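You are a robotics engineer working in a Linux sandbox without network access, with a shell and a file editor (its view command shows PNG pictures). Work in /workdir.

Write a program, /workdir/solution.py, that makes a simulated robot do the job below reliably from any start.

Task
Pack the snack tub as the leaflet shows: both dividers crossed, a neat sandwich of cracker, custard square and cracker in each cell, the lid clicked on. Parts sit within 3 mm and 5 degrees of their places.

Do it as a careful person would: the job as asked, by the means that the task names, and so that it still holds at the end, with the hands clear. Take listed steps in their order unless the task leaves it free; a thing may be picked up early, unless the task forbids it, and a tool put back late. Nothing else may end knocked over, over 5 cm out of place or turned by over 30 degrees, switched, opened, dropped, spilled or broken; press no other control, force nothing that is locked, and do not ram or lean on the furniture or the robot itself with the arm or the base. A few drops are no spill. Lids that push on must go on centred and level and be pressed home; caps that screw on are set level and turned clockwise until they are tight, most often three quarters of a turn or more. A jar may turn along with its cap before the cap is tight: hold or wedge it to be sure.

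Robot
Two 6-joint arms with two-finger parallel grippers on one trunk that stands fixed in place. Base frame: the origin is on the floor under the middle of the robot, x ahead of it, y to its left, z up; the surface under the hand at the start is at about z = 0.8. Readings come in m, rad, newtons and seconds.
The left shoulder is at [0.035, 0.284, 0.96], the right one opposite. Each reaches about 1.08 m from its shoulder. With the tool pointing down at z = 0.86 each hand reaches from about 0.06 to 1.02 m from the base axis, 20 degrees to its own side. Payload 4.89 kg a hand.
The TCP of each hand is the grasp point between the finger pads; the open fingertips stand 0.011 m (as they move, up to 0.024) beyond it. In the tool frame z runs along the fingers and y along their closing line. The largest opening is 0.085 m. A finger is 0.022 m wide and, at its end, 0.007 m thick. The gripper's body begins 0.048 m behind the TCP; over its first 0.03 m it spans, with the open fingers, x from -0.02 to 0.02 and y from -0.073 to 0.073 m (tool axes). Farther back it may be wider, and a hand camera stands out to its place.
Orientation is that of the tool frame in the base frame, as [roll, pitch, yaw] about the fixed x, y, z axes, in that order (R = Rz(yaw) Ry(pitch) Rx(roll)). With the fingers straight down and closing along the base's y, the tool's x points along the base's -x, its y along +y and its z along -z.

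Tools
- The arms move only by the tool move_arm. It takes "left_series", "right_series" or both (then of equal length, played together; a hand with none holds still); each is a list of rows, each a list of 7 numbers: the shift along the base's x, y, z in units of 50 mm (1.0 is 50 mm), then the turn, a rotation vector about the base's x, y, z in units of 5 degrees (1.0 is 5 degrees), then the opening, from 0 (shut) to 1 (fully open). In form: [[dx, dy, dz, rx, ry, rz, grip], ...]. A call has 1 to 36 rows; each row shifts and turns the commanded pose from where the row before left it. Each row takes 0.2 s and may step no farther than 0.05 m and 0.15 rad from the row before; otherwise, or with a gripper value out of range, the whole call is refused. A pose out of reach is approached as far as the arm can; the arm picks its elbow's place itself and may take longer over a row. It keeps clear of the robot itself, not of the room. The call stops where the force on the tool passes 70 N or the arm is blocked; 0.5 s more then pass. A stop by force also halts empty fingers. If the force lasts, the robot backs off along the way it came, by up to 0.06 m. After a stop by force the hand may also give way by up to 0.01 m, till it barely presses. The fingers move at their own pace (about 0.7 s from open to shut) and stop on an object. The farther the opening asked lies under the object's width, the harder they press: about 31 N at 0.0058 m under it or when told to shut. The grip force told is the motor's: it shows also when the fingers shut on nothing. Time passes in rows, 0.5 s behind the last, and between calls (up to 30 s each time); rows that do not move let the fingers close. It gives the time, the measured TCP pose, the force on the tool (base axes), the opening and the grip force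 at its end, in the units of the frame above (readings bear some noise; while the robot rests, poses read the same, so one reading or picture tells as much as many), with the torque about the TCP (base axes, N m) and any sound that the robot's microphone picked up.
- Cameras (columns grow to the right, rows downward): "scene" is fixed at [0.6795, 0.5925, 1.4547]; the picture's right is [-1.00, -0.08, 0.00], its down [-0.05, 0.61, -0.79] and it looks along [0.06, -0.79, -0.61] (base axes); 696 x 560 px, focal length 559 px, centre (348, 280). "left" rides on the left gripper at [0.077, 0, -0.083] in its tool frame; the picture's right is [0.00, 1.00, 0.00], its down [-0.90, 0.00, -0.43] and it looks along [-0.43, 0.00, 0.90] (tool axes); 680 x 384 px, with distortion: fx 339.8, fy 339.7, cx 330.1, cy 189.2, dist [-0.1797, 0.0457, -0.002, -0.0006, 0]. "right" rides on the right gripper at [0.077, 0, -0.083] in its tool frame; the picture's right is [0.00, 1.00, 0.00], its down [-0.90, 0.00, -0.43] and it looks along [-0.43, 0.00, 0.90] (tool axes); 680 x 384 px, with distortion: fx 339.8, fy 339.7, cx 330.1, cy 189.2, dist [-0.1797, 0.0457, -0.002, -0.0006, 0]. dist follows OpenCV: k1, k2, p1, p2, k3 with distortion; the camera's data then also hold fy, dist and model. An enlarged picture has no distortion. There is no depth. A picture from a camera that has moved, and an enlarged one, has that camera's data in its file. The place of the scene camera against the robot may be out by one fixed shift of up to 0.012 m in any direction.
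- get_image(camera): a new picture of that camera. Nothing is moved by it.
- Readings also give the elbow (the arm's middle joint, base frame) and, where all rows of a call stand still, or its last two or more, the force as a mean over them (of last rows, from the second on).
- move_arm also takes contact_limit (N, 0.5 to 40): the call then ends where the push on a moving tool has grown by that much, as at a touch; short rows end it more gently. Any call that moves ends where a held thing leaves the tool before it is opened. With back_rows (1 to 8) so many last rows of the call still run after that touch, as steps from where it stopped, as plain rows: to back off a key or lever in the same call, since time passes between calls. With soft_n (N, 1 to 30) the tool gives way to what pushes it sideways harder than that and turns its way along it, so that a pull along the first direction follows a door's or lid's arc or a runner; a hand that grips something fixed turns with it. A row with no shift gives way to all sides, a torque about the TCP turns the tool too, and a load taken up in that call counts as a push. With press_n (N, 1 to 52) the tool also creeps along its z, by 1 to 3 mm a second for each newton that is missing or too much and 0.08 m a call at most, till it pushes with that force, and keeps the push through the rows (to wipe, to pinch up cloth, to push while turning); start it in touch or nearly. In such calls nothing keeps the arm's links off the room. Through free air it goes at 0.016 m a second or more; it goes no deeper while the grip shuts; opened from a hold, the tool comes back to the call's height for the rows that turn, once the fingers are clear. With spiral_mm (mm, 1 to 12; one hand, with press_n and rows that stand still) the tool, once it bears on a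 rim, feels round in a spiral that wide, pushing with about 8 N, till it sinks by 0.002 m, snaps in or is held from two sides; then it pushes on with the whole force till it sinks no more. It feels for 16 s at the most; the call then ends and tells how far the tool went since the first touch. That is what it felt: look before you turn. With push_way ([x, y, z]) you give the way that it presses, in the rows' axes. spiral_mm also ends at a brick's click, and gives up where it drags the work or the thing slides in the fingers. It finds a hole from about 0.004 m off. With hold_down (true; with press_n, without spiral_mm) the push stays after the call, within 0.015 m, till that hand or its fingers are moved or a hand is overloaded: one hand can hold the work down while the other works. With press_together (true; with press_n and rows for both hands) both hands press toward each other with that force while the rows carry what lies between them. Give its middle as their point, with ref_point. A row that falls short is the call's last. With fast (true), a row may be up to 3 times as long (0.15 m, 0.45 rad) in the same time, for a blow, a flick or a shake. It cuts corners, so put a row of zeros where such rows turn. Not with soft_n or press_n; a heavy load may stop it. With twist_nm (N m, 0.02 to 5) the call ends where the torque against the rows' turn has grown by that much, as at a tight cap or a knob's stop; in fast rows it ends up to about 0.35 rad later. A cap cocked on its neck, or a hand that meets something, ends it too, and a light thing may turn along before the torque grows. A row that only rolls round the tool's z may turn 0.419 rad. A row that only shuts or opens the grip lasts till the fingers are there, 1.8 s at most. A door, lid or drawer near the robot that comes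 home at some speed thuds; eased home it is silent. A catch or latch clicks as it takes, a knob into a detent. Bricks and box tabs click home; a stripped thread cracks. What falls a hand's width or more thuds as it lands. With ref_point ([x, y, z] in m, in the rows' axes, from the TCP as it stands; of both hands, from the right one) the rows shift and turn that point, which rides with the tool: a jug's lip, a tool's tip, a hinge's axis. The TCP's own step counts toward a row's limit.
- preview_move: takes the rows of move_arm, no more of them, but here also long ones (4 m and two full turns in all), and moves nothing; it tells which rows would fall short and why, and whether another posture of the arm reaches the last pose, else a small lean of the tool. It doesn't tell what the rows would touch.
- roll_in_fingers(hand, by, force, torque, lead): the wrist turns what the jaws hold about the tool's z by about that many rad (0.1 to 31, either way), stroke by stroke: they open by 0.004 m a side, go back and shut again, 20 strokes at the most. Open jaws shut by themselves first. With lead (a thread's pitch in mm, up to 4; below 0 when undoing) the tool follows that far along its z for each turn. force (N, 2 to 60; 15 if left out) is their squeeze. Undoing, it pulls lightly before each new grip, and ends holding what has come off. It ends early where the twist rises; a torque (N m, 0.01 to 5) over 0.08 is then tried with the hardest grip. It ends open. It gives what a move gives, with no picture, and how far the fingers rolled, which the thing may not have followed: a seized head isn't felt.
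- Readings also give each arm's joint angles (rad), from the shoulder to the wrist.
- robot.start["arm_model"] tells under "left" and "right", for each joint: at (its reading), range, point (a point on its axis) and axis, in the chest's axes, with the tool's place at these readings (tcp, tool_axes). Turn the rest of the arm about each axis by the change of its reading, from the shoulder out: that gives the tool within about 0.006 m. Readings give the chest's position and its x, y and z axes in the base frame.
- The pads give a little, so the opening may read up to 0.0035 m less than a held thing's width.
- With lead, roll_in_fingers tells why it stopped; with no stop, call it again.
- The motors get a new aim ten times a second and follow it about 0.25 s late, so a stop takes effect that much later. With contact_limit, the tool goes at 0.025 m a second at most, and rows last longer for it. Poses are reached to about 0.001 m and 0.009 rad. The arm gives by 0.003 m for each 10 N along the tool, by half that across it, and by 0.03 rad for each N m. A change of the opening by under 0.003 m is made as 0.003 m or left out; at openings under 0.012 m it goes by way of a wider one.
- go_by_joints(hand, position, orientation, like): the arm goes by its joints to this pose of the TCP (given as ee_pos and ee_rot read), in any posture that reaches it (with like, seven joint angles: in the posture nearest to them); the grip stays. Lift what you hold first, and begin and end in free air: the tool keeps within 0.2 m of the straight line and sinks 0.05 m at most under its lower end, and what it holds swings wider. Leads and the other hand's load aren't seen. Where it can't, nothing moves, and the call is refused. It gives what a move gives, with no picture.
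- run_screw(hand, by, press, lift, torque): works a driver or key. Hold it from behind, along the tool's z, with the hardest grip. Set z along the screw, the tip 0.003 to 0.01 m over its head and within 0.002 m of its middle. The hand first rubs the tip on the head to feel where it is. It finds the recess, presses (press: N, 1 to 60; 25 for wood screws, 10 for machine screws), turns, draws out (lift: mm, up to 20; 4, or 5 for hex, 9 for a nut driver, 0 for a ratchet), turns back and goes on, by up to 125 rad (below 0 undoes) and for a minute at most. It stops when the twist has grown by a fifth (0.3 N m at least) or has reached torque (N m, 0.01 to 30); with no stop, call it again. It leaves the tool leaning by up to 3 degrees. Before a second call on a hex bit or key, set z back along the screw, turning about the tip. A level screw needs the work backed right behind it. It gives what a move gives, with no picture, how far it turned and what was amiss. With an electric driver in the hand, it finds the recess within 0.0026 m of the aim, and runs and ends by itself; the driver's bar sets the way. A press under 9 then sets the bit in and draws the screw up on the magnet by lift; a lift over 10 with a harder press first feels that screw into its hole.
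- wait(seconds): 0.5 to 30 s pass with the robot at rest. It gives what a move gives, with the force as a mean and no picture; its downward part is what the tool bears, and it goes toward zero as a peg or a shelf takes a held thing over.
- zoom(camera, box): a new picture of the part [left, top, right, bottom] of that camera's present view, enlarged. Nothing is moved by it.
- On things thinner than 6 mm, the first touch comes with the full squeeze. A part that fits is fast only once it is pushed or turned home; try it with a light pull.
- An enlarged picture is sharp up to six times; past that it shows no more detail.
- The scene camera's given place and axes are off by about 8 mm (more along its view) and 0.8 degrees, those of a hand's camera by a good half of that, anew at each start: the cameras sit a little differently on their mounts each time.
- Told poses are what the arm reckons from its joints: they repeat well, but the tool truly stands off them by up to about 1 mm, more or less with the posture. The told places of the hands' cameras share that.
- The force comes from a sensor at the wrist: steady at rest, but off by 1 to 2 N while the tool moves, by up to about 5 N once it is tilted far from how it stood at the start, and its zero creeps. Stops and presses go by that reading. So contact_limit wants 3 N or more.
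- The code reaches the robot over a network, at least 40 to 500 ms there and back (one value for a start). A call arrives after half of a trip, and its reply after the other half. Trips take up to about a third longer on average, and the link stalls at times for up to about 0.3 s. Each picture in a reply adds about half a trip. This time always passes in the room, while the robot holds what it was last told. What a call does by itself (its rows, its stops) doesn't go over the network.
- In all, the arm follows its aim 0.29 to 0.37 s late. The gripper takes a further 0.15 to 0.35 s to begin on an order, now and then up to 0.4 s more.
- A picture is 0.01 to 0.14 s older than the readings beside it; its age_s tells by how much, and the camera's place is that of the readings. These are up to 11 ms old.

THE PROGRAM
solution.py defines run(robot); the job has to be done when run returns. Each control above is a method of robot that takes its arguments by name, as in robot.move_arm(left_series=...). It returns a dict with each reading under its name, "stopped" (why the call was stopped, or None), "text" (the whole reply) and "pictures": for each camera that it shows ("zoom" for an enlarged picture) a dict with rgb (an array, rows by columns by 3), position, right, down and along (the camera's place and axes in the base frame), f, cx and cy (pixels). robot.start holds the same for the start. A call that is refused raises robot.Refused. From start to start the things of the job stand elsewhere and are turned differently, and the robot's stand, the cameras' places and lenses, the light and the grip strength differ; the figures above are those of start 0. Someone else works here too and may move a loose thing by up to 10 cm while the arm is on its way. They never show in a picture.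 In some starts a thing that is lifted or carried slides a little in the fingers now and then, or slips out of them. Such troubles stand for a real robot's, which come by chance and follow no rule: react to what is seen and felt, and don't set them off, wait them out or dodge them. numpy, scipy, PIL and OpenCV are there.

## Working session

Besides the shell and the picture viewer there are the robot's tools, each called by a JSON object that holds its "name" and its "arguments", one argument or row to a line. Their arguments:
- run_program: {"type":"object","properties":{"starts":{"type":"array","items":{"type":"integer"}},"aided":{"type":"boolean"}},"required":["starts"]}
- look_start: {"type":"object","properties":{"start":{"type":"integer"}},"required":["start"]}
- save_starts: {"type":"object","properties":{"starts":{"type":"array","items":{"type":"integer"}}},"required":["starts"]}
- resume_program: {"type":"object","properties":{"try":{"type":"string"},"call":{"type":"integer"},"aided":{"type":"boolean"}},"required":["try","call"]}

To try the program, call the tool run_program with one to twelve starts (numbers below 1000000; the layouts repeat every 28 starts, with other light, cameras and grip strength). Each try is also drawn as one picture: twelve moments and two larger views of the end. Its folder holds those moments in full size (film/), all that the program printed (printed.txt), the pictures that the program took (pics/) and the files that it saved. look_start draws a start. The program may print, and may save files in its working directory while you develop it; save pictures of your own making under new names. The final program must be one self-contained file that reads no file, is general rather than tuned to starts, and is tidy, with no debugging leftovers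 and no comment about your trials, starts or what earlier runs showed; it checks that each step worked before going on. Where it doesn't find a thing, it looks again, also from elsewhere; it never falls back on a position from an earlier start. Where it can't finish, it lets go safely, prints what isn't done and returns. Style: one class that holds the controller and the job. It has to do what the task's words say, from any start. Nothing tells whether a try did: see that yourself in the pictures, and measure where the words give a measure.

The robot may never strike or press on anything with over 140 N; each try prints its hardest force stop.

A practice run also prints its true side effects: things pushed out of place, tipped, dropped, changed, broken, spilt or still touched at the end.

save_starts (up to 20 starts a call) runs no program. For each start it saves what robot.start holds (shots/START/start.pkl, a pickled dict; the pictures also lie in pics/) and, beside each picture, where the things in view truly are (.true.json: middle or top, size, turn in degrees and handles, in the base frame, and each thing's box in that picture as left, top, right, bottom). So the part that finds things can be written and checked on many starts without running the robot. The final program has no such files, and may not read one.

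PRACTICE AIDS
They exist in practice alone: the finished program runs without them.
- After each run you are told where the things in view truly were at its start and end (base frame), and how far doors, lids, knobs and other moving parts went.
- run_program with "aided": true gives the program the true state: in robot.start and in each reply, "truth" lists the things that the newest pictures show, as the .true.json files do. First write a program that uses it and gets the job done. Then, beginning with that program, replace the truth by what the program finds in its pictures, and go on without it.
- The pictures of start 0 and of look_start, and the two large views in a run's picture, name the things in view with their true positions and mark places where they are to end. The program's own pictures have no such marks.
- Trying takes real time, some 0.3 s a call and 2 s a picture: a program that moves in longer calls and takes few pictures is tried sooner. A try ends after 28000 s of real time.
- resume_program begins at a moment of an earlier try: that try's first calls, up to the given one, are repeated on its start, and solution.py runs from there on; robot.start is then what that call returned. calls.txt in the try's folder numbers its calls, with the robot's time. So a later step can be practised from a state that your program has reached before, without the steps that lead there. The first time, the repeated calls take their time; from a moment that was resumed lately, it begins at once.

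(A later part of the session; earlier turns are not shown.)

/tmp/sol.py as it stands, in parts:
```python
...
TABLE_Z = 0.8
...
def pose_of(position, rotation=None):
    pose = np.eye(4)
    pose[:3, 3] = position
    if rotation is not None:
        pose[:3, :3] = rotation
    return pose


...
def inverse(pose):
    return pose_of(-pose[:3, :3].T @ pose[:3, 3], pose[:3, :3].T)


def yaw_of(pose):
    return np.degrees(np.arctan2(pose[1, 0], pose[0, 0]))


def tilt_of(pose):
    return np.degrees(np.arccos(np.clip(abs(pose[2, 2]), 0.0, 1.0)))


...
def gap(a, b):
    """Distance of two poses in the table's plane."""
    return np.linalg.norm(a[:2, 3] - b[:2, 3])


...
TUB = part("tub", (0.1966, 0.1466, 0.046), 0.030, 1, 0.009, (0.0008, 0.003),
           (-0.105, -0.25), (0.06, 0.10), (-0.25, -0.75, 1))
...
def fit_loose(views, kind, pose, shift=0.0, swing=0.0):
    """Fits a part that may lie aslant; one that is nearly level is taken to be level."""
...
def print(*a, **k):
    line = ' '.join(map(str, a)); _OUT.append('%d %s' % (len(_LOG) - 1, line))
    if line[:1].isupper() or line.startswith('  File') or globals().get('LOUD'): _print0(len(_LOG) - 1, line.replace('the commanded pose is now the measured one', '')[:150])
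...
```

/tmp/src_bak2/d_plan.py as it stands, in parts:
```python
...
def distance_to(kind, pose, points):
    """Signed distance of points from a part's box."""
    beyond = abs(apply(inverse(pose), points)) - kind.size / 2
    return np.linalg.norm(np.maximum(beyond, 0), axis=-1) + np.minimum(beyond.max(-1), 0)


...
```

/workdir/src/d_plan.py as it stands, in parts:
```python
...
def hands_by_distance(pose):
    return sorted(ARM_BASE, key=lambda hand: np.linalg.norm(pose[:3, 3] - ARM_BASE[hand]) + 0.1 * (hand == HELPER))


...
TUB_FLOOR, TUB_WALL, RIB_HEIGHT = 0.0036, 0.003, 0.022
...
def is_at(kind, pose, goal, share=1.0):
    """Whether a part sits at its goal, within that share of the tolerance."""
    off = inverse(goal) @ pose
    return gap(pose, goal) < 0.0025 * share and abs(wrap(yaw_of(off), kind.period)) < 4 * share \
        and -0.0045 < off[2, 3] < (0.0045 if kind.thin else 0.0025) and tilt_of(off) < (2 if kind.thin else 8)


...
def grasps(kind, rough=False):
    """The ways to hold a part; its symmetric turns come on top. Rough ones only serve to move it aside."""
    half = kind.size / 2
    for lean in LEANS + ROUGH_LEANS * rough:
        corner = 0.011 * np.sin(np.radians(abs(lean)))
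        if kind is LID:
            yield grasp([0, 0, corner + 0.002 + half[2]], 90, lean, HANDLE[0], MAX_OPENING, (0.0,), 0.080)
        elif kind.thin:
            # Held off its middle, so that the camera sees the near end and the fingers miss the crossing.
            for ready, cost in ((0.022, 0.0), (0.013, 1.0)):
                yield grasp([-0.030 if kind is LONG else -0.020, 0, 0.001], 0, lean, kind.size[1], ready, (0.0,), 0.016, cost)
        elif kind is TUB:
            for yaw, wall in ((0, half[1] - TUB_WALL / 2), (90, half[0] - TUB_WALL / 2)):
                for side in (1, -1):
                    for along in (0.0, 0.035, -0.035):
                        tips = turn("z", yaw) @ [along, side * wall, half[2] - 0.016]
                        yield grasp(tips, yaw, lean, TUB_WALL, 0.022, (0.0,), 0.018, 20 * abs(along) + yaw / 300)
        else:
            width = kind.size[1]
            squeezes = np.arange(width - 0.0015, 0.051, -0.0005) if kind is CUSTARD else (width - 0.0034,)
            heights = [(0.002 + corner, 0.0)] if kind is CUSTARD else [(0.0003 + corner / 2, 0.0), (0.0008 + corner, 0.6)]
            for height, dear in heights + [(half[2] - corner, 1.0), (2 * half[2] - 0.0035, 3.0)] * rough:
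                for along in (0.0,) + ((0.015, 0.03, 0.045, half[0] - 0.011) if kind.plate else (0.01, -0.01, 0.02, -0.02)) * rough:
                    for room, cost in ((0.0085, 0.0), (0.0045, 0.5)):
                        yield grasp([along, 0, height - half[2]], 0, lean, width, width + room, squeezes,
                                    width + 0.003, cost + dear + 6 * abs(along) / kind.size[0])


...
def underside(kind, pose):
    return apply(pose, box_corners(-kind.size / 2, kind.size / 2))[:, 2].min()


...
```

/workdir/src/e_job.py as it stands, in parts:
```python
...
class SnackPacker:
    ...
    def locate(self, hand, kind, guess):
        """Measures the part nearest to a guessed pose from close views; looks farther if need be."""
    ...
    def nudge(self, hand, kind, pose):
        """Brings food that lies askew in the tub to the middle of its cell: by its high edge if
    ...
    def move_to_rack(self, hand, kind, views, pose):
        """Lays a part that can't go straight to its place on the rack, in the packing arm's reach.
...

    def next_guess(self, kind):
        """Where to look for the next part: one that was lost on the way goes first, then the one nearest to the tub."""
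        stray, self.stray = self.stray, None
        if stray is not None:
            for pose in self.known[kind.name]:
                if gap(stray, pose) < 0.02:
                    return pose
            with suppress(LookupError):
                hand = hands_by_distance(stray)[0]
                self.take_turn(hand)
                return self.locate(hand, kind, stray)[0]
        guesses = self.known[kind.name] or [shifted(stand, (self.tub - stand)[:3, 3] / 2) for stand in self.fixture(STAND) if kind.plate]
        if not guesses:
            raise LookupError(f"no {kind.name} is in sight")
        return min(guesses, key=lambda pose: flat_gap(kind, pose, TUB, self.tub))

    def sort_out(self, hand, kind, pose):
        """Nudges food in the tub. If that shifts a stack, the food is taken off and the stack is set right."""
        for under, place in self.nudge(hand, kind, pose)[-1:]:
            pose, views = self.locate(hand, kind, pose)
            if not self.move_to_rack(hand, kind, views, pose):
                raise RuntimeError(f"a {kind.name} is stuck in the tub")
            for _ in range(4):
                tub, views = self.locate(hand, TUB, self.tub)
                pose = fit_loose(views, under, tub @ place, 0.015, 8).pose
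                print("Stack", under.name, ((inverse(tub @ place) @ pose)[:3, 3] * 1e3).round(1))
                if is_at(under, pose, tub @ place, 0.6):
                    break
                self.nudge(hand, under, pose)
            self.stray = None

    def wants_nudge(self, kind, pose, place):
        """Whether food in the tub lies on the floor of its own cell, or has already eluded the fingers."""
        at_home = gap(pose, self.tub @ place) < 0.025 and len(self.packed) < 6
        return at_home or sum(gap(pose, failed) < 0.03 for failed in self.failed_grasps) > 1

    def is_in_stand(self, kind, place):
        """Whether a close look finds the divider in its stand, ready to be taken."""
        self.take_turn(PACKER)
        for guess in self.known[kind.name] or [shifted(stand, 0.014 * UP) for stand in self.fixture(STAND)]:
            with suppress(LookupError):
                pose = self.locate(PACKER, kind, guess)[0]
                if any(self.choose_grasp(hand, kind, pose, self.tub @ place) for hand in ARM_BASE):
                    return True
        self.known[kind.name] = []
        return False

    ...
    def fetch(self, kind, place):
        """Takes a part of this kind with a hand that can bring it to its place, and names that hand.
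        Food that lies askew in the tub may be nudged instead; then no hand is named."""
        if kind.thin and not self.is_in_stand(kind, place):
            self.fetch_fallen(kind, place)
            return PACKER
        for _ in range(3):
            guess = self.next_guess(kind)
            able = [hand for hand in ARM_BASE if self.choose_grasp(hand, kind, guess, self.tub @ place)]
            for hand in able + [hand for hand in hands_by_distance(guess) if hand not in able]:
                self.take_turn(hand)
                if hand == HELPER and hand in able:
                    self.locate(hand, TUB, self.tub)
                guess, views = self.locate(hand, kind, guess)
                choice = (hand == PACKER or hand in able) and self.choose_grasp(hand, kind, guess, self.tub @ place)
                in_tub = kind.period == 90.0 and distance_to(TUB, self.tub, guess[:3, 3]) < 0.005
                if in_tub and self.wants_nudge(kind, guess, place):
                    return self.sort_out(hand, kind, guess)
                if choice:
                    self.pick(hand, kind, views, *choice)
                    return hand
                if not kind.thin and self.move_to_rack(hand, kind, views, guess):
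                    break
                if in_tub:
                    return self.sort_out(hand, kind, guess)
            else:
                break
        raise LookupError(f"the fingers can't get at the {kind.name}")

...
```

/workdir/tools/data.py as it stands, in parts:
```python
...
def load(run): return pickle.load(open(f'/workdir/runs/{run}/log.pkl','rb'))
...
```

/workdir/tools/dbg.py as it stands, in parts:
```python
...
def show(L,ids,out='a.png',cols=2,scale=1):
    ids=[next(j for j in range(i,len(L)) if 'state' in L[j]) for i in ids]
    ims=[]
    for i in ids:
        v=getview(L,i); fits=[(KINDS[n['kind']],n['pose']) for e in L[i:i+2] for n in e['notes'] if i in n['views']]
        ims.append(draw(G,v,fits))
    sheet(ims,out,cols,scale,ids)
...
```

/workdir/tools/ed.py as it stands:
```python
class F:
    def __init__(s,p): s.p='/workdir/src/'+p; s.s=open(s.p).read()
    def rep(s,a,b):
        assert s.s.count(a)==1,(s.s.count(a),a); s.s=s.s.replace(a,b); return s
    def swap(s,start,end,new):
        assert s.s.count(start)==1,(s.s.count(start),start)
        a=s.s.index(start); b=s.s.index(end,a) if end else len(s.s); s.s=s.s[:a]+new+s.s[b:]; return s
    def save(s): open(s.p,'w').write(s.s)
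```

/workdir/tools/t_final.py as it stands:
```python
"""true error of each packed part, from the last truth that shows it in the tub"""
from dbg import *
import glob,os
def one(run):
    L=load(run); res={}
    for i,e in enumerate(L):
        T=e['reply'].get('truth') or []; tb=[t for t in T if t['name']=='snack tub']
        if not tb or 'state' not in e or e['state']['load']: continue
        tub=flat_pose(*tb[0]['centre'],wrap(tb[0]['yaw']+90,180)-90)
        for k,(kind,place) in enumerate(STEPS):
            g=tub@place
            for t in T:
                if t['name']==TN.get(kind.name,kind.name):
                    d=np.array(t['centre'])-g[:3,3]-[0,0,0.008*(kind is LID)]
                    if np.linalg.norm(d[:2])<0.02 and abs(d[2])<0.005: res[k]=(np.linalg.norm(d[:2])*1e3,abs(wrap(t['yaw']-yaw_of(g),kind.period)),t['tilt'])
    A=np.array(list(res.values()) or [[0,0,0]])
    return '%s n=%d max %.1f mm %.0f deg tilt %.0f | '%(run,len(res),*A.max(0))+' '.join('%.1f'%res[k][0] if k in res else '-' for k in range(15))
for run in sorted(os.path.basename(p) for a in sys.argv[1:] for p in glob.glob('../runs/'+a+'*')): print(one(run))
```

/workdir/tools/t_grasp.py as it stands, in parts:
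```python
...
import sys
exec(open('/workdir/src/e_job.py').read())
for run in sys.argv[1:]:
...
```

{"name": "run_program", "arguments": {
  "starts": [11,13,14,15,16,17],
  "aided": true
}}

```text
start 11: the program ran to its end; ended at 2367 s after 1190 calls; force stops 0; side effects: none; picture: runs/047_start11/film.png
truly, at the start (base frame, m): snack tub middle [0.848, -0.248, 0.823], turned -82.0 degrees; long divider middle [0.862, -0.495, 0.823], turned -64.0 degrees; short divider middle [0.811, -0.519, 0.823], turned -64.0 degrees; plain cracker middle [0.596, 0.081, 0.817], turned -90.0 degrees; plain cracker middle [0.666, 0.079, 0.817], turned -90.0 degrees; custard square middle [0.679, -0.307, 0.813], turned -90.0 degrees; plain cracker middle [0.593, -0.009, 0.817], turned -93.0 degrees; plain cracker middle [0.663, -0.011, 0.817], turned -94.0 degrees; custard square middle [0.679, -0.399, 0.813], turned -91.0 degrees; plain cracker middle [0.591, -0.099, 0.817], turned -92.0 degrees; plain cracker middle [0.661, -0.101, 0.817], turned -94.0 degrees; custard square middle [0.7, -0.59, 0.805], turned 47.0 degrees; plain cracker middle [0.588, -0.189, 0.817], turned -89.0 degrees; plain cracker middle [0.658, -0.191, 0.817], turned -91.0 degrees; custard square middle [0.594, -0.33, 0.813], turned -124.0 degrees; snack tub lid middle [0.819, 0.006, 0.814], turned -107.0 degrees
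truly, at the end (base frame, m): snack tub middle [0.848, -0.248, 0.823], turned -82.0 degrees; plain cracker middle [0.82, -0.301, 0.823], turned -81.0 degrees; custard square middle [0.82, -0.301, 0.815], turned 9.0 degrees; plain cracker middle [0.819, -0.301, 0.807], turned -82.0 degrees; snack tub lid middle [0.848, -0.248, 0.852], turned -82.0 degrees; custard board middle [0.645, -0.353, 0.804], turned -90.0 degrees
398 DROP 3 cracker [49. 49. 38.]
398 Looking again: staged.
439 Nudge cracker False [ 0.1 -3.6  0. ] 3 0
482 DROP 4 cracker [-214. -143.   38.]
482 Looking again: staged.
573 DROP 5 cracker [  38. -132.   38.]
573 Looking again: staged.
647 Looking again: the cracker doesn't sit right.
685 Nudge cracker False [3.  0.6 0. ] 0 0
815 DROP 8 custard square [   2. -200.   40.]
815 Looking again: staged.
1103 DROP 14 lid [-158.    5.   41.]
1103 Looking again: staged.
1189 Lid off [-0.3 -0.6  2.2] 0.0
1190 The tub is packed and its lid is on.

start 13: the program ran to its end; ended at 2786 s after 1378 calls; force stops 0; side effects: none; picture: runs/047_start13/film.png
truly, at the start (base frame, m): snack tub middle [0.936, -0.233, 0.823], turned -109.0 degrees; long divider middle [0.942, -0.503, 0.823], turned -107.0 degrees; short divider middle [0.888, -0.487, 0.823], turned -107.0 degrees; plain cracker middle [0.7, 0.062, 0.817], turned -86.0 degrees; plain cracker middle [0.77, 0.065, 0.817], turned -86.0 degrees; custard square middle [0.775, -0.352, 0.813], turned -92.0 degrees; plain cracker middle [0.704, -0.028, 0.817], turned -89.0 degrees; plain cracker middle [0.774, -0.025, 0.817], turned -90.0 degrees; custard square middle [0.79, -0.458, 0.813], turned -39.0 degrees; plain cracker middle [0.708, -0.118, 0.817], turned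 -88.0 degrees; plain cracker middle [0.778, -0.115, 0.817], turned -90.0 degrees; custard square middle [0.678, -0.313, 0.813], turned -66.0 degrees; plain cracker middle [0.712, -0.208, 0.817], turned -85.0 degrees; plain cracker middle [0.782, -0.205, 0.817], turned -87.0 degrees; custard square middle [0.671, -0.496, 0.813], turned -45.0 degrees; snack tub lid middle [0.938, 0.025, 0.814], turned -100.0 degrees
truly, at the end (base frame, m): snack tub middle [0.901, -0.274, 0.823], turned -89.0 degrees; short divider middle [0.902, -0.273, 0.819], turned 1.0 degrees; plain cracker middle [0.867, -0.323, 0.823], turned -89.0 degrees; plain cracker middle [0.865, -0.226, 0.823], turned -89.0 degrees; plain cracker middle [0.939, -0.322, 0.807], turned -89.0 degrees; plain cracker middle [0.867, -0.322, 0.807], turned -90.0 degrees; custard square middle [0.866, -0.323, 0.815], turned -89.0 degrees; snack tub lid middle [0.901, -0.274, 0.852], turned -89.0 degrees; custard board middle [0.739, -0.397, 0.804], turned -92.0 degrees
480 DROP 4 cracker [-49. -29.  38.]
480 Looking again: staged.
521 Nudge cracker False [  2.1 -10.1   0. ] 3 0
579 DROP 5 cracker [ 49. -41.  38.]
579 Looking again: staged.
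620 Nudge cracker False [-2.5  0.4  0. ] 2 0
708 DROP 7 custard square [ 48. -45.  40.]
708 Looking again: staged.
749 Nudge custard square False [ 0.5  8.9 -0. ] 3 0
808 Stack cracker [ 3.3  9.2 -1.2]
810 Nudge cracker False [-3.2 -9.3  0. ] -3 0
849 Stack cracker [ 0.2  1.  -0.2]
853 Looking again: the custard square doesn't sit right.
985 DROP 9 custard square [ 49. -75.  43.]
985 Looking again: staged.
1155 DROP 11 cracker [-167. -175.   39.]
1155 Looking again: staged.
1377 Lid off [-1.  -0.3  2. ] 0.0
1378 The tub is packed and its lid is on.

start 14: the program ran to its end; ended at 2068 s after 1117 calls; force stops 0; side effects: none; picture: runs/047_start14/film.png
truly, at the start (base frame, m): snack tub middle [0.861, -0.228, 0.823], turned 166.0 degrees; long divider middle [0.868, -0.435, 0.823], turned -72.0 degrees; short divider middle [0.815, -0.453, 0.823], turned -72.0 degrees; plain cracker middle [0.612, 0.136, 0.817], turned -90.0 degrees; plain cracker middle [0.682, 0.134, 0.817], turned -90.0 degrees; custard square middle [0.676, -0.512, 0.805], turned -45.0 degrees; plain cracker middle [0.61, 0.046, 0.817], turned -92.0 degrees; plain cracker middle [0.68, 0.044, 0.817], turned -94.0 degrees; custard square middle [0.671, -0.351, 0.813], turned -89.0 degrees; plain cracker middle [0.608, -0.044, 0.817], turned -92.0 degrees; plain cracker middle [0.678, -0.046, 0.817], turned -94.0 degrees; custard square middle [0.637, -0.231, 0.813], turned -19.0 degrees; plain cracker middle [0.606, -0.134, 0.817], turned -89.0 degrees; plain cracker middle [0.676, -0.136, 0.817], turned -91.0 degrees; custard square middle [0.574, -0.464, 0.805], turned -117.0 degrees; snack tub lid middle [0.825, 0.081, 0.814], turned 94.0 degrees
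truly, at the end (base frame, m): snack tub middle [0.858, -0.228, 0.823], turned 166.0 degrees; long divider middle [0.857, -0.228, 0.819], turned -14.0 degrees; short divider middle [0.858, -0.228, 0.819], turned -104.0 degrees; plain cracker middle [0.612, 0.136, 0.817], turned -90.0 degrees; plain cracker middle [0.682, 0.134, 0.817], turned -90.0 degrees; custard square middle [0.803, -0.25, 0.815], turned -104.0 degrees; plain cracker middle [0.913, -0.204, 0.823], turned -15.0 degrees; plain cracker middle [0.82, -0.181, 0.823], turned -14.0 degrees; custard square middle [0.819, -0.181, 0.815], turned -104.0 degrees; plain cracker middle [0.895, -0.276, 0.807], turned -14.0 degrees; plain cracker middle [0.913, -0.2, 0.807], turned -104.0 degrees; custard square middle [0.912, -0.198, 0.815], turned -15.0 degrees; plain cracker middle [0.804, -0.252, 0.807], turned -14.0 degrees; plain cracker middle [0.82, -0.181, 0.807], turned -14.0 degrees; custard square middle [0.896, -0.274, 0.815], turned -104.0 degrees; snack tub lid middle [0.825, 0.081, 0.814], turned 94.0 degrees
385 DROP 3 cracker [-84. 128.  38.]
385 Looking again: staged.
475 DROP 4 cracker [ -48. -101.   37.]
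475 Looking again: staged.
622 DROP 6 custard square [ -48. -123.   41.]
622 Looking again: staged.
719 DROP 7 custard square [ -29. -123.   41.]
719 Looking again: staged.
823 DROP 8 custard square [-49. -33.  41.]
823 Looking again: staged.
1020 DROP 11 cracker [51. 29. 38.]
1020 Looking again: staged.
1067 Nudge cracker False [-1.3  4.8 -0. ] 0 0
1117 Stopped: a cracker is stuck in the tub. Not packed: cracker, cracker, cracker, lid.

start 15: the program ran to its end; ended at 2233 s after 1197 calls; force stops 0; side effects: none; picture: runs/047_start15/film.png
truly, at the start (base frame, m): snack tub middle [0.907, -0.128, 0.823], turned -91.0 degrees; long divider middle [0.953, -0.34, 0.823], turned -128.0 degrees; short divider middle [0.908, -0.306, 0.823], turned -128.0 degrees; plain cracker middle [0.692, 0.163, 0.817], turned -88.0 degrees; plain cracker middle [0.762, 0.164, 0.817], turned -88.0 degrees; custard square middle [0.731, -0.211, 0.813], turned -94.0 degrees; plain cracker middle [0.693, 0.073, 0.817], turned -90.0 degrees; plain cracker middle [0.763, 0.074, 0.817], turned -91.0 degrees; custard square middle [0.697, -0.424, 0.805], turned -117.0 degrees; plain cracker middle [0.694, -0.017, 0.817], turned -90.0 degrees; plain cracker middle [0.764, -0.016, 0.817], turned -91.0 degrees; custard square middle [0.779, -0.305, 0.813], turned 177.0 degrees; plain cracker middle [0.696, -0.107, 0.817], turned -87.0 degrees; plain cracker middle [0.766, -0.106, 0.817], turned -88.0 degrees; custard square middle [0.869, -0.47, 0.805], turned 80.0 degrees; snack tub lid middle [0.896, 0.108, 0.814], turned -90.0 degrees
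truly, at the end (base frame, m): snack tub middle [0.907, -0.127, 0.823], turned -91.0 degrees; long divider middle [0.907, -0.127, 0.819], turned -90.0 degrees; short divider middle [0.907, -0.128, 0.819], turned -1.0 degrees; plain cracker middle [0.869, -0.175, 0.823], turned -1.0 degrees; plain cracker middle [0.871, -0.078, 0.823], turned -90.0 degrees; custard square middle [0.943, -0.176, 0.815], turned -91.0 degrees; plain cracker middle [0.942, -0.177, 0.823], turned -91.0 degrees; plain cracker middle [0.871, -0.079, 0.807], turned 179.0 degrees; custard square middle [0.872, -0.079, 0.815], turned -91.0 degrees; plain cracker middle [0.943, -0.079, 0.823], turned -91.0 degrees; plain cracker middle [0.942, -0.176, 0.807], turned -91.0 degrees; custard square middle [0.943, -0.079, 0.815], turned 179.0 degrees; plain cracker middle [0.871, -0.175, 0.807], turned -91.0 degrees; plain cracker middle [0.944, -0.08, 0.807], turned -91.0 degrees; custard square middle [0.871, -0.175, 0.815], turned 89.0 degrees; snack tub lid middle [0.907, -0.127, 0.852], turned -91.0 degrees
420 DROP 4 cracker [-48. -72.  38.]
420 Looking again: staged.
524 Looking again: the arm was stopped: stopped in row 6 (right hand): the held thing left the tool; .
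620 DROP 7 custard square [ 48. -53.  41.]
620 Looking again: staged.
830 Looking again: the custard square doesn't sit right.
1033 DROP 13 cracker [-166. -185.   39.]
1033 Looking again: staged.
1196 Lid off [-0.3 -0.5  1.3] 0.0
1197 The tub is packed and its lid is on.

start 16: the program ran to its end; ended at 3265 s after 1519 calls; force stops 0; side effects: none; picture: runs/047_start16/film.png
truly, at the start (base frame, m): snack tub middle [0.862, -0.205, 0.823], turned -91.0 degrees; long divider middle [0.89, -0.461, 0.823], turned -80.0 degrees; short divider middle [0.835, -0.471, 0.823], turned -80.0 degrees; plain cracker middle [0.649, 0.126, 0.817], turned -88.0 degrees; plain cracker middle [0.719, 0.127, 0.817], turned -88.0 degrees; custard square middle [0.686, -0.367, 0.813], turned 149.0 degrees; plain cracker middle [0.65, 0.036, 0.817], turned -90.0 degrees; plain cracker middle [0.72, 0.037, 0.817], turned -92.0 degrees; custard square middle [0.69, -0.596, 0.805], turned 171.0 degrees; plain cracker middle [0.651, -0.054, 0.817], turned -90.0 degrees; plain cracker middle [0.721, -0.053, 0.817], turned -92.0 degrees; custard square middle [0.621, -0.275, 0.812], turned -86.0 degrees; plain cracker middle [0.652, -0.144, 0.817], turned -87.0 degrees; plain cracker middle [0.722, -0.143, 0.817], turned -89.0 degrees; custard square middle [0.735, -0.487, 0.812], turned 74.0 degrees; snack tub lid middle [0.871, 0.036, 0.814], turned -93.0 degrees
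truly, at the end (base frame, m): snack tub middle [0.862, -0.204, 0.823], turned -91.0 degrees; plain cracker middle [0.827, -0.155, 0.823], turned -91.0 degrees; custard square middle [0.898, -0.157, 0.815], turned 179.0 degrees; plain cracker middle [0.899, -0.156, 0.823], turned -91.0 degrees; plain cracker middle [0.825, -0.252, 0.807], turned -91.0 degrees; plain cracker middle [0.896, -0.254, 0.807], turned -91.0 degrees; plain cracker middle [0.827, -0.156, 0.807], turned -1.0 degrees; plain cracker middle [0.898, -0.157, 0.807], turned -91.0 degrees; custard square middle [0.826, -0.154, 0.815], turned 89.0 degrees; snack tub lid middle [0.862, -0.204, 0.852], turned -91.0 degrees; custard board middle [0.688, -0.38, 0.804], turned -90.0 degrees
471 DROP 4 cracker [ -49. -134.   38.]
471 Looking again: staged.
564 DROP 5 cracker [ 49. -43.  38.]
564 Looking again: staged.
605 Nudge cracker False [ 1.3  3.3 -0. ] 0 0
650 DROP 6 custard square [-48. -44.  41.]
650 Looking again: staged.
738 Looking again: the fingers closed to 51 mm on the custard square.
776 Nudge custard square False [ 0.3 -6.8 -0. ] 0 0
829 Stack cracker [ 3.2 -8.2 -1.3]
831 Nudge cracker False [-3.1  8.3  0. ] 2 0
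864 Stack cracker [ 0.2 -0.7 -0.5]
868 Looking again: the custard square doesn't sit right.
1009 DROP 8 custard square [ -48. -100.   41.]
1009 Looking again: staged.
1117 DROP 9 custard square [ 48. -61.  40.]
1117 Looking again: staged.
1253 DROP 11 cracker [48. 15. 38.]
1253 Looking again: staged.
1351 DROP 12 cracker [ -61. -125.   38.]
1351 Looking again: staged.
1518 Lid off [0.2 0.2 1.1] 0.0
1519 The tub is packed and its lid is on.

start 17: the program ran to its end; ended at 2748 s after 1272 calls; force stops 0; side effects: none; picture: runs/047_start17/film.png
truly, at the start (base frame, m): snack tub middle [0.923, -0.156, 0.823], turned -97.0 degrees; long divider middle [0.961, -0.394, 0.823], turned -63.0 degrees; short divider middle [0.911, -0.419, 0.823], turned -63.0 degrees; plain cracker middle [0.718, 0.225, 0.817], turned -89.0 degrees; plain cracker middle [0.788, 0.224, 0.817], turned -89.0 degrees; custard square middle [0.805, -0.453, 0.805], turned 91.0 degrees; plain cracker middle [0.717, 0.135, 0.817], turned -91.0 degrees; plain cracker middle [0.787, 0.134, 0.817], turned -93.0 degrees; custard square middle [0.776, -0.364, 0.813], turned 168.0 degrees; plain cracker middle [0.717, 0.045, 0.817], turned -91.0 degrees; plain cracker middle [0.787, 0.044, 0.817], turned -93.0 degrees; custard square middle [0.722, -0.203, 0.813], turned 153.0 degrees; plain cracker middle [0.716, -0.045, 0.817], turned -88.0 degrees; plain cracker middle [0.786, -0.046, 0.817], turned -90.0 degrees; custard square middle [0.662, -0.327, 0.813], turned -80.0 degrees; snack tub lid middle [0.915, 0.103, 0.814], turned -90.0 degrees
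truly, at the end (base frame, m): snack tub middle [0.877, -0.179, 0.823], turned -81.0 degrees; long divider middle [0.877, -0.178, 0.819], turned -81.0 degrees; short divider middle [0.877, -0.178, 0.819], turned 9.0 degrees; plain cracker middle [0.718, 0.225, 0.817], turned -89.0 degrees; plain cracker middle [0.788, 0.224, 0.817], turned -89.0 degrees; custard square middle [0.805, -0.453, 0.805], turned 91.0 degrees; plain cracker middle [0.717, 0.135, 0.817], turned -91.0 degrees; plain cracker middle [0.848, -0.233, 0.812], turned -81.0 degrees; custard square middle [0.776, -0.364, 0.813], turned 168.0 degrees; plain cracker middle [0.834, -0.137, 0.807], turned -81.0 degrees; custard square middle [0.722, -0.203, 0.813], turned 153.0 degrees; plain cracker middle [0.92, -0.221, 0.807], turned -81.0 degrees; plain cracker middle [0.905, -0.125, 0.807], turned -81.0 degrees; custard square middle [0.662, -0.327, 0.813], turned -80.0 degrees; snack tub lid middle [0.915, 0.103, 0.814], turned -90.0 degrees
541 DROP 5 cracker [ 49. -43.  38.]
541 Looking again: staged.
638 Looking again: the arm was stopped: stopped in row 11 (right hand): the force on the tool changed by as much as was asked; the commanded pose now lies
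706 Looking again: the cracker doesn't sit right.
744 Nudge cracker False [-0.1 -0.4 -0. ] 0 0
767 Looking again: the cracker doesn't sit right.
805 Nudge cracker False [-0.3  0.5 -0. ] 0 0
826 Looking again: the cracker doesn't sit right.
864 Nudge cracker False [-0.1 -0.3 -0. ] 0 0
885 Looking again: the cracker doesn't sit right.
923 Nudge cracker False [ 0.3 -0.1 -0. ] 0 0
944 Looking again: the cracker doesn't sit right.
982 Nudge cracker False [-0.  1. -0.] 0 0
1005 Looking again: the cracker doesn't sit right.
1043 Nudge cracker False [ 0.4  0.  -0. ] 0 0
1064 Looking again: the cracker doesn't sit right.
1102 Nudge cracker False [-0.  -0.6 -0. ] 0 0
1127 Looking again: the cracker doesn't sit right.
1165 Nudge cracker False [-0.   0.6 -0. ] 0 0
1188 Looking again: the cracker doesn't sit right.
1226 Nudge cracker False [ 0.5 -0.5 -0. ] 0 0
1251 Looking again: the cracker doesn't sit right.
1272 Stopped: the cracker could not be put in its place. Not packed: cracker, custard square, custard square, custard square, custard square, cracker, crac
```

```bash
cd /workdir/tools; awk '$1>=541 && $1<770' ../runs/047_start17/out.txt | cut -c1-150; python3 dbg.py 047_start17 fits 556 640 | grep -v "genexpr\|IMG look_round" | cut -c1-150 | tail -50
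```

```text
541 DROP 5 cracker [ 49. -43.  38.]
541 Looking again: staged.
586   fallen? cracker None
596   fallen? cracker None
606   fallen? cracker None
616   fallen? cracker None
638 Looking again: the arm was stopped: stopped in row 11 (right hand): the force on the tool changed by as much as was asked; the commanded pose now 
641    slid? cracker [ 0.  -0.  -3.6] 0.62
672 cracker [ 0.0485 -0.036 ] off [ 8.3  9.2 15.6] -0.3 31.4 tub moved [ 0.1 -0.1]
699    touch (np.float64(2.6100000000000003), np.float64(-0.052200789998153994)) 0.0066
706 cracker [ 0.0485 -0.036 ] off [-0.   0.2  4.9] 0.6 0.0 tub moved [ 1.2 -0.2]
706 Looking again: the cracker doesn't sit right.
738 cracker [ 0.0485 -0.036 ] off [0.  0.3 5.4] 0.6 0.0 tub moved [-0.  -0.1]
744 Nudge cracker False [-0.1 -0.4 -0. ] 0 0
767 cracker [ 0.0485 -0.036 ] off [ 0.3 -0.7  5.2] -0.0 0.0 tub moved [-0.1 -0.1]
767 Looking again: the cracker doesn't sit right.
      fit_loose cracker sup 0.85 str 0.84 seen 0.66 g0.1 [ 0.9205 -0.22    0.8064] 9.29 err [ 1.5  0.  -0.6] y0 t0/0
      search_fallen cracker sup 0.84 str 0.83 seen 0.66 g0.1 [ 0.9204 -0.2202  0.8064] 9.53 err [ 1.4 -0.2 -0.6] y1 t1/0
      fit_loose cracker sup 0.84 str 0.83 seen 0.66 g0.1 [ 0.9204 -0.2202  0.8064] 9.54 err [ 1.4 -0.2 -0.6] y1 t1/0
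      fit_loose cracker sup 0.85 str 0.84 seen 0.66 g0.1 [ 0.9205 -0.22    0.8064] 9.29 err [ 1.5  0.  -0.6] y0 t0/0
      search_fallen cracker sup 0.84 str 0.83 seen 0.66 g0.1 [ 0.9204 -0.2202  0.8064] 9.53 err [ 1.4 -0.2 -0.6] y1 t1/0
      fit_loose cracker sup 0.84 str 0.83 seen 0.66 g0.1 [ 0.9204 -0.2202  0.8064] 9.53 err [ 1.4 -0.2 -0.6] y1 t1/0
      fit_loose cracker sup 0.85 str 0.84 seen 0.66 g0.1 [ 0.9205 -0.22    0.8064] 9.29 err [ 1.5  0.  -0.6] y0 t0/0
      search_fallen cracker sup 0.84 str 0.83 seen 0.66 g0.1 [ 0.9204 -0.2202  0.8064] -80.46 err [ 1.4 -0.2 -0.6] y1 t1/0
      fit_loose cracker sup 0.84 str 0.83 seen 0.66 g0.1 [ 0.9204 -0.2202  0.8064] -80.46 err [ 1.4 -0.2 -0.6] y1 t1/0
      fit_loose cracker sup 0.85 str 0.84 seen 0.66 g0.1 [ 0.9205 -0.22    0.8064] -80.71 err [ 1.5  0.  -0.6] y0 t0/0
      search_fallen cracker sup 0.84 str 0.83 seen 0.66 g0.1 [ 0.9204 -0.2202  0.8064] -80.46 err [ 1.4 -0.2 -0.6] y1 t1/0
      fit_loose cracker sup 0.84 str 0.83 seen 0.66 g0.1 [ 0.9204 -0.2202  0.8064] -80.46 err [ 1.4 -0.2 -0.6] y1 t1/0
      fit_loose cracker sup 0.85 str 0.84 seen 0.66 g0.1 [ 0.9205 -0.22    0.8064] -80.71 err [ 1.5  0.  -0.6] y0 t0/0
      search_fallen cracker sup 0.84 str 0.83 seen 0.66 g0.1 [ 0.9204 -0.2202  0.8064] 9.53 err [ 1.4 -0.2 -0.6] y1 t1/0
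      fit_loose cracker sup 0.84 str 0.83 seen 0.66 g0.1 [ 0.9204 -0.2202  0.8064] 9.53 err [ 1.4 -0.2 -0.6] y1 t1/0
      fit_loose cracker sup 0.85 str 0.84 seen 0.66 g0.1 [ 0.9205 -0.22    0.8064] 9.29 err [ 1.5  0.  -0.6] y0 t0/0
      search_fallen cracker sup 0.84 str 0.83 seen 0.66 g0.1 [ 0.9204 -0.2202  0.8064] 9.53 err [ 1.4 -0.2 -0.6] y1 t1/0
      fit_loose cracker sup 0.84 str 0.83 seen 0.66 g0.1 [ 0.9204 -0.2202  0.8064] 9.53 err [ 1.4 -0.2 -0.6] y1 t1/0
      fit_loose cracker sup 0.85 str 0.84 seen 0.66 g0.1 [ 0.9205 -0.22    0.8064] 9.29 err [ 1.5  0.  -0.6] y0 t0/0
      search_fallen cracker sup 0.84 str 0.83 seen 0.66 g0.1 [ 0.9204 -0.2202  0.8064] 9.53 err [ 1.4 -0.2 -0.6] y1 t1/0
      fit_loose cracker sup 0.84 str 0.83 seen 0.66 g0.1 [ 0.9204 -0.2202  0.8064] 9.53 err [ 1.4 -0.2 -0.6] y1 t1/0
      fit_loose cracker sup 0.85 str 0.84 seen 0.66 g0.1 [ 0.9205 -0.22    0.8064] 9.29 err [ 1.5  0.  -0.6] y0 t0/0
      fit_loose cracker sup 0.91 str 0.89 seen 1.00 g0.4 [0.7892 0.2242 0.817 ] 1.51 err [1.2 0.2 0. ] y1 t1/0
      fit_loose cracker sup 0.87 str 0.85 seen 1.00 g0.4 [0.7891 0.2245 0.817 ] 1.09 err [ 1.1  0.5 -0. ] y0 t0/0
      fit_loose cracker sup 0.94 str 0.92 seen 1.00 g0.2 [0.7887 0.134  0.8175] -2.37 err [ 1.7 -0.   0.5] y1 t3/0
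      fit_loose cracker sup 0.88 str 0.86 seen 1.00 g0.1 [0.7886 0.1343 0.8169] -2.46 err [ 1.6  0.3 -0.1] y1 t0/0
      fit_loose cracker sup 0.97 str 0.95 seen 0.97 g0.2 [0.7185 0.1347 0.8168] -1.44 err [ 1.5 -0.3 -0.2] y-0 t1/0
      fit_loose cracker sup 1.00 str 0.98 seen 0.97 g0.1 [0.7186 0.1346 0.8168] -1.22 err [ 1.6 -0.4 -0.2] y-0 t0/0
      fit_loose cracker sup 0.98 str 0.95 seen 0.72 g0.2 [0.7187 0.2243 0.8176] 0.90 err [ 0.7 -0.7  0.6] y-0 t1/0
      fit_loose cracker sup 0.93 str 0.90 seen 0.72 g0.2 [0.7188 0.2243 0.8175] 1.19 err [ 0.8 -0.7  0.5] y0 t0/0
      locate cracker sup 0.88 str 0.86 seen 1.00 g0.2 [0.7886 0.1343 0.8169] -2.46 err [ 1.6  0.3 -0.1] y1 t0/0
622 IMG pick/_look
      pick cracker sup 0.75 str 0.74 seen 1.00 g0.0 [0.788  0.1344 0.8169] -2.13 err [ 1.   0.4 -0.1] y1 t0/0
      fit_loose cracker sup 0.97 str 0.93 seen 1.00 g0.2 [0.7887 0.1341 0.8176] -2.11 err [1.7 0.1 0.6] y1 t3/0
      fit_loose cracker sup 0.83 str 0.81 seen 1.00 g0.0 [0.7885 0.1344 0.8166] -2.35 err [ 1.5  0.4 -0.4] y1 t0/0
624 IMG pick/_look
      pick cracker sup 0.80 str 0.74 seen 1.00 g0.0 [0.7892 0.1343 0.8166] -2.05 err [ 2.2  0.3 -0.4] y1 t0/0
      fit_loose cracker sup 0.93 str 0.89 seen 1.00 g0.2 [0.7887 0.1341 0.8176] -2.09 err [1.7 0.1 0.6] y1 t2/0
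      fit_loose cracker sup 0.83 str 0.80 seen 1.00 g0.1 [0.7885 0.1343 0.8169] -2.09 err [ 1.5  0.3 -0.1] y1 t0/0
631 IMG pick/_look
      measure_load cracker sup 1.00 str 0.93 seen 0.55 g0.1 [0.7888 0.1343 0.8299] -1.88 err [ 1.8  0.3 -0.1] y0 t0/1
635 IMG line_up/_look
      measure_load cracker sup 0.97 str 0.65 seen 0.55 g0.2 [ 0.8501 -0.2306  0.8546] 8.78 err [1.1 0.4 0.6] y1 t0/1
      track_tub tub sup 1.00 str 0.76 seen 0.49 g0.5 [ 0.8786 -0.177   0.823 ] -81.33 err [ 1.6 -0.   0. ] y-0 t0/0
      track_tub tub sup 0.85 str 0.66 seen 0.77 g0.2 [ 0.8776 -0.1773  0.823 ] -81.45 err [ 0.6 -0.3  0. ] y-0 t0/0
637 IMG line_up/_look
      measure_load cracker sup 0.97 str 0.68 seen 0.55 g0.2 [ 0.8491 -0.2308  0.8536] 8.77 err [1.1 0.2 0.6] y1 t0/1
      track_tub tub sup 1.00 str 0.75 seen 0.47 g0.5 [ 0.8786 -0.1768  0.823 ] -81.32 err [1.6 0.2 0. ] y-0 t0/0
      track_tub tub sup 0.86 str 0.66 seen 0.77 g0.2 [ 0.8776 -0.1773  0.823 ] -81.45 err [ 0.6 -0.3  0. ] y-0 t0/0
638 pack/lay_food/move 20 [ 0.8445 -0.2312  0.8533] F [0.4, -0.2, -0.6] w 60.1 8.9N stopped in row 11 (right hand): the force on the tool changed by a
```

```bash
cd /workdir/tools; python3 - <<'E'
from dbg import *
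L=load('047_start17')
for i in (576,586,596,606,616,672):
    T=[t for t in L[i]['reply']['truth'] if t['name']=='plain cracker' and abs(t['centre'][0]-0.85)<0.03 and t['centre'][1]<-0.19]
    print(i,L[i]['stack'][-5:-1],[(t['centre'],t['yaw'],t['tilt']) for t in T])
    F=sorted([n for n in L[i]['notes'] if n['kind']=='cracker' and gap(n['pose'],pose_of([0.848,-0.235,0]))<0.04],key=lambda n:-n['support'])[:3]
    for n in F: print('    ',n['by'],n['pose'][:3,3].round(4),round(tilt_of(n['pose'])),round(n['support'],2),round(n['seen'],2))
show(L,[574,576,578,580,582,584],cols=2)
E
```

```text
576 ['sits_right', 'locate', 'look_round', '_look'] [([0.844, -0.225, 0.834], -72.0, 90)]
586 ['next_guess', 'locate', 'look_round', '_look'] [([0.844, -0.225, 0.834], -72.0, 90)]
596 ['next_guess', 'locate', 'look_round', '_look'] [([0.844, -0.225, 0.834], -72.0, 90)]
606 ['next_guess', 'locate', 'look_round', '_look'] [([0.844, -0.225, 0.834], -72.0, 90)]
616 ['next_guess', 'locate', 'look_round', '_look'] [([0.844, -0.225, 0.834], -72.0, 90)]
672 ['sits_right', 'locate', 'look_round', '_look'] [([0.855, -0.22, 0.822], -81.0, 150)]
     fit_loose [ 0.8562 -0.2203  0.822 ] 31 0.99 0.99
```

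View /workdir/view/a.png

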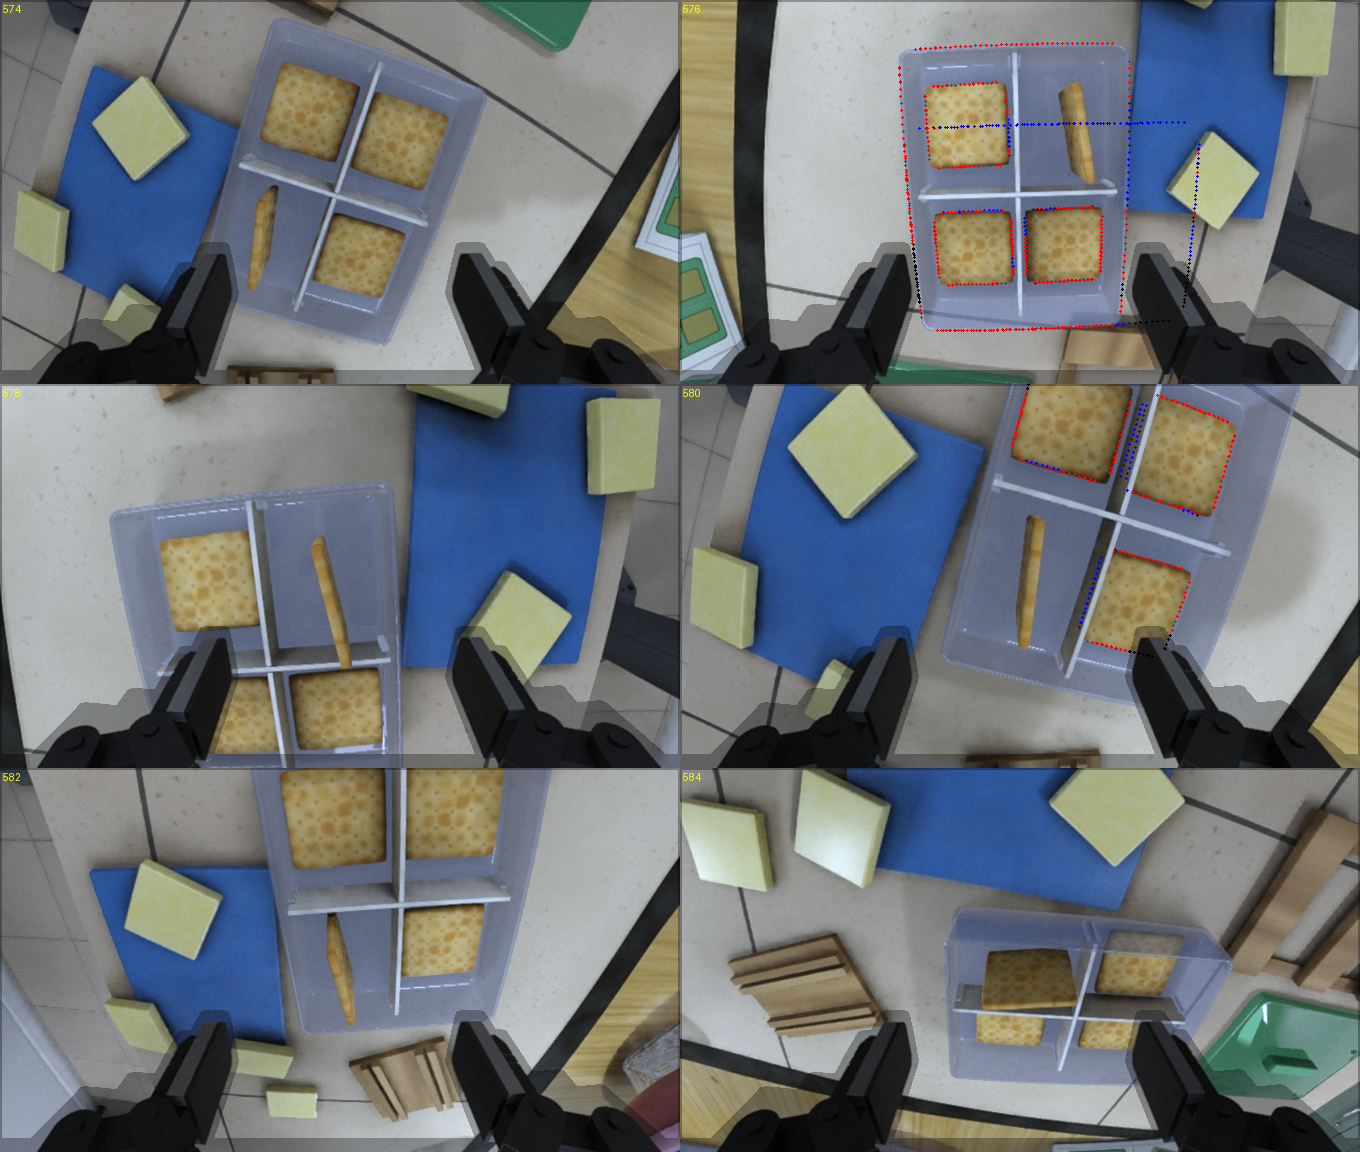

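```bash
cd /workdir/tools; ls; awk '$1>=1020' ../runs/047_start14/out.txt | cut -c1-150; python3 - <<'E'
from dbg import *
import numpy as np
L=load('047_start14')
i=max(j for j,e in enumerate(L) if 'state' in e)
st=L[i]['state']
for k,v in st['known'].items(): print(k,[(p[:3,3].round(4).tolist(),round(yaw_of(p)),round(tilt_of(p))) for p in v])
print([(k,p[:3,3].round(3),round(yaw_of(p))) for k,p in st['fixtures']])
print([(n['by'],n['pose'][:3,3].round(4),round(yaw_of(n['pose']),1),round(tilt_of(n['pose'])),round(n['support'],2)) for n in L[i]['notes'] if n['by']=='locate'])
print(i,[(t['name'],t['centre'],t['yaw'],t['tilt']) for t in L[i]['reply']['truth'] if t['centre'][0]>0.89 and t['centre'][1]>-0.23])
E
```

```text
build.sh
collect.py
data.py
dbg.py
devtail.py
ed.py
ev.py
explore_base.py
fl.py
k.py
mont.py
recorder.py
slides.py
surveys.py
t_cal2.py
t_cal3.py
t_calib.py
t_col.py
t_det.py
t_det2.py
t_end.py
t_final.py
t_fit.py
t_grasp.py
t_grip.py
t_grip2.py
t_held.py
t_lay.py
t_lid.py
t_like.py
t_mos.py
t_pick.py
t_plan.py
t_prop.py
t_shape.py
t_slide.py
t_stop.py
t_sur.py
t_sur2.py
t_sur2b.py
t_tub.py
t_x.py
t_z.py
truth.py
x_div.py
x_drag.py
x_drop.py
x_fall.py
x_gap.py
x_grip.py
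x_lid.py
x_res.py
x_resume.py
x_rib.py
x_small.py
1020 DROP 11 cracker [51. 29. 38.]
1020 Looking again: staged.
1055 cracker [0.0485 0.036 ] off [ 0.2 -3.  -5. ] -2.4 11.6 tub moved [-0.1 -0. ]
1065   fallen? cracker (array([ 0.9152, -0.2099,  0.8222]), 0, np.float64(0.77))
1067 Nudge cracker False [-1.3  4.8 -0. ] 0 0
1117 Stopped: a cracker is stuck in the tub. Not packed: cracker, cracker, cracker, lid.
tub [([0.858, -0.228, 0.823], -14, 0)]
lid [([0.8244, 0.0809, 0.8063], 94, 0)]
cracker [([0.9152, -0.2099, 0.8222], -104, 0), ([0.682, 0.1344, 0.8165], 0, 0), ([0.612, 0.1359, 0.8174], 0, 0)]
custard square []
long divider []
short divider []
fallen long divider []
fallen short divider []
[('board', array([ 0.635, -0.307,  0.804]), 91), ('rack', array([ 0.644, -0.   ,  0.807]), 89), ('divider stand', array([ 0.842, -0.444,  0.808]), 108)]
[('locate', array([ 0.9129, -0.2034,  0.8225]), np.float64(75.6), 0, np.float64(0.93))]
1096 [('plain cracker', [0.913, -0.204, 0.823], -15.0, 0), ('plain cracker', [0.913, -0.2, 0.807], -104.0, 0), ('custard square', [0.912, -0.198, 0.815], -15.0, 0)]
```

```bash
cd /workdir/tools; cat > /tmp/e12.py <<'E'
from ed import F
f=F('e_job.py')
f.swap('''    def next_guess(self, kind):''','''            with suppress(LookupError):
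                hand = hands_by_distance(stray)[0]''','''    def is_in_tub(self, kind, pose):
        return kind.period == 90.0 and distance_to(TUB, self.tub, pose[:3, 3]) < 0.005

    def next_guess(self, kind):
        """Where to look for the next part: one that lies in the tub or was lost on the way goes
        first, then the one nearest to the tub."""
        stray, self.stray = self.stray, None
        for pose in self.known[kind.name]:
            if self.is_in_tub(kind, pose):
                return pose
        if stray is not None:
            for pose in self.known[kind.name]:
                if gap(stray, pose) < 0.02:
                    return pose
''')
f.swap('''    def sort_out(self, hand, kind, pose):''','''    def is_in_stand(self, kind, place):''','''    def sort_out(self, hand, kind, pose):
        """Nudges food in the tub. If that shifts a stack, the food is taken off and the stack is set right."""
        for _ in range(4):
            stack = self.nudge(hand, kind, pose)
            if not stack:
                return
            pose, views = self.locate(hand, kind, pose)
            if self.move_to_rack(hand, kind, views, pose):
                break
        else:
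            raise RuntimeError(f"a {kind.name} is stuck in the tub")
        under, place = stack[-1]
        for _ in range(4):
            tub, views = self.locate(hand, TUB, self.tub)
            pose = fit_loose(views, under, tub @ place, 0.015, 8).pose
            print("Stack", under.name, ((inverse(tub @ place) @ pose)[:3, 3] * 1e3).round(1))
            if is_at(under, pose, tub @ place, 0.6):
                break
            self.nudge(hand, under, pose)
        self.stray = None

    def wants_nudge(self, kind, pose, place):
        """Whether food in the tub lies on the floor of its own cell, or has already eluded the fingers."""
        at_home = gap(pose, self.tub @ place) < 0.025 and len(self.packed) < 6
        on_floor = underside(kind, pose) < TABLE_Z + TUB_FLOOR + 0.003
        return at_home and on_floor or sum(gap(pose, failed) < 0.03 for failed in self.failed_grasps) > 1

''')
f.rep('''                in_tub = kind.period == 90.0 and distance_to(TUB, self.tub, guess[:3, 3]) < 0.005
''','''                in_tub = self.is_in_tub(kind, guess)
''').save()
F('d_plan.py').rep('for room, cost in ((0.0085, 0.0), (0.0045, 0.5)):','for room, cost in ((0.0085, 0.0), (0.0045, 0.5)) + ((0.003, 1.5),) * rough:').save()
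E
PYTHONPATH=. python3 /tmp/e12.py; cat x_resume.py; python3 t_final.py 047; grep -n "get_image" ../runs/047_start14/calls.txt | sed -n 1,3p; sed -n 1018,1024p ../runs/047_start14/calls.txt | cut -c1-120
```

```text
def experiment(robot):
    """goes on with the job from a resumed moment: N steps are packed"""
    P=SnackPacker(robot); P.packed=list(STEPS[:N])
    for h in P.hands: P.hands[h].opening=P.reply[h+'_gripper_width']
    P.empty_hands(); P.survey(0)
    P.known[TUB.name]=[max(turns_of(P.tub,180),key=lambda p:p[0,1])]
    for kind,place in STEPS[N:N+MORE]:
        if len(P.packed)>N or not P.sits_right(kind,place): P.pack(kind,place)
        P.packed.append((kind,place))
047_start11 n=15 max 1.2 mm 1 deg tilt 3 | 1.0 0.0 0.9 0.4 1.2 0.1 0.9 0.4 0.4 0.9 0.1 0.6 0.6 0.9 0.0
047_start13 n=15 max 2.0 mm 1 deg tilt 0 | 1.4 1.4 0.2 1.2 1.4 1.6 2.0 1.1 1.4 0.2 0.2 0.2 0.9 1.2 0.0
047_start14 n=12 max 7.0 mm 1 deg tilt 0 | 1.0 0.0 0.5 4.9 1.9 1.9 0.7 7.0 1.4 0.8 0.5 1.1 - - -
047_start15 n=15 max 1.4 mm 1 deg tilt 180 | 0.0 1.0 0.9 0.2 1.4 0.9 0.9 0.9 1.1 0.9 0.9 0.9 0.9 1.2 0.0
047_start16 n=15 max 1.4 mm 1 deg tilt 0 | 0.0 0.0 1.2 1.4 1.1 0.2 1.2 0.2 1.2 1.2 0.2 0.9 0.2 1.2 0.0
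047_start17 n=7 max 12.1 mm 1 deg tilt 180 | 1.0 1.0 0.5 0.3 0.3 9.6 - - - - - - - 12.1 -
13:13 16.5 s get_image
15:15 19.2 s get_image
17:17 23.1 s get_image
1018 1869.7 s move_arm
1019 1871.5 s move_arm
1020 1872.4 s move_arm
1021 1873.5 s wait
1022 1874.6 s wait
1023 1875.7 s wait
1024 1876.8 s wait
```

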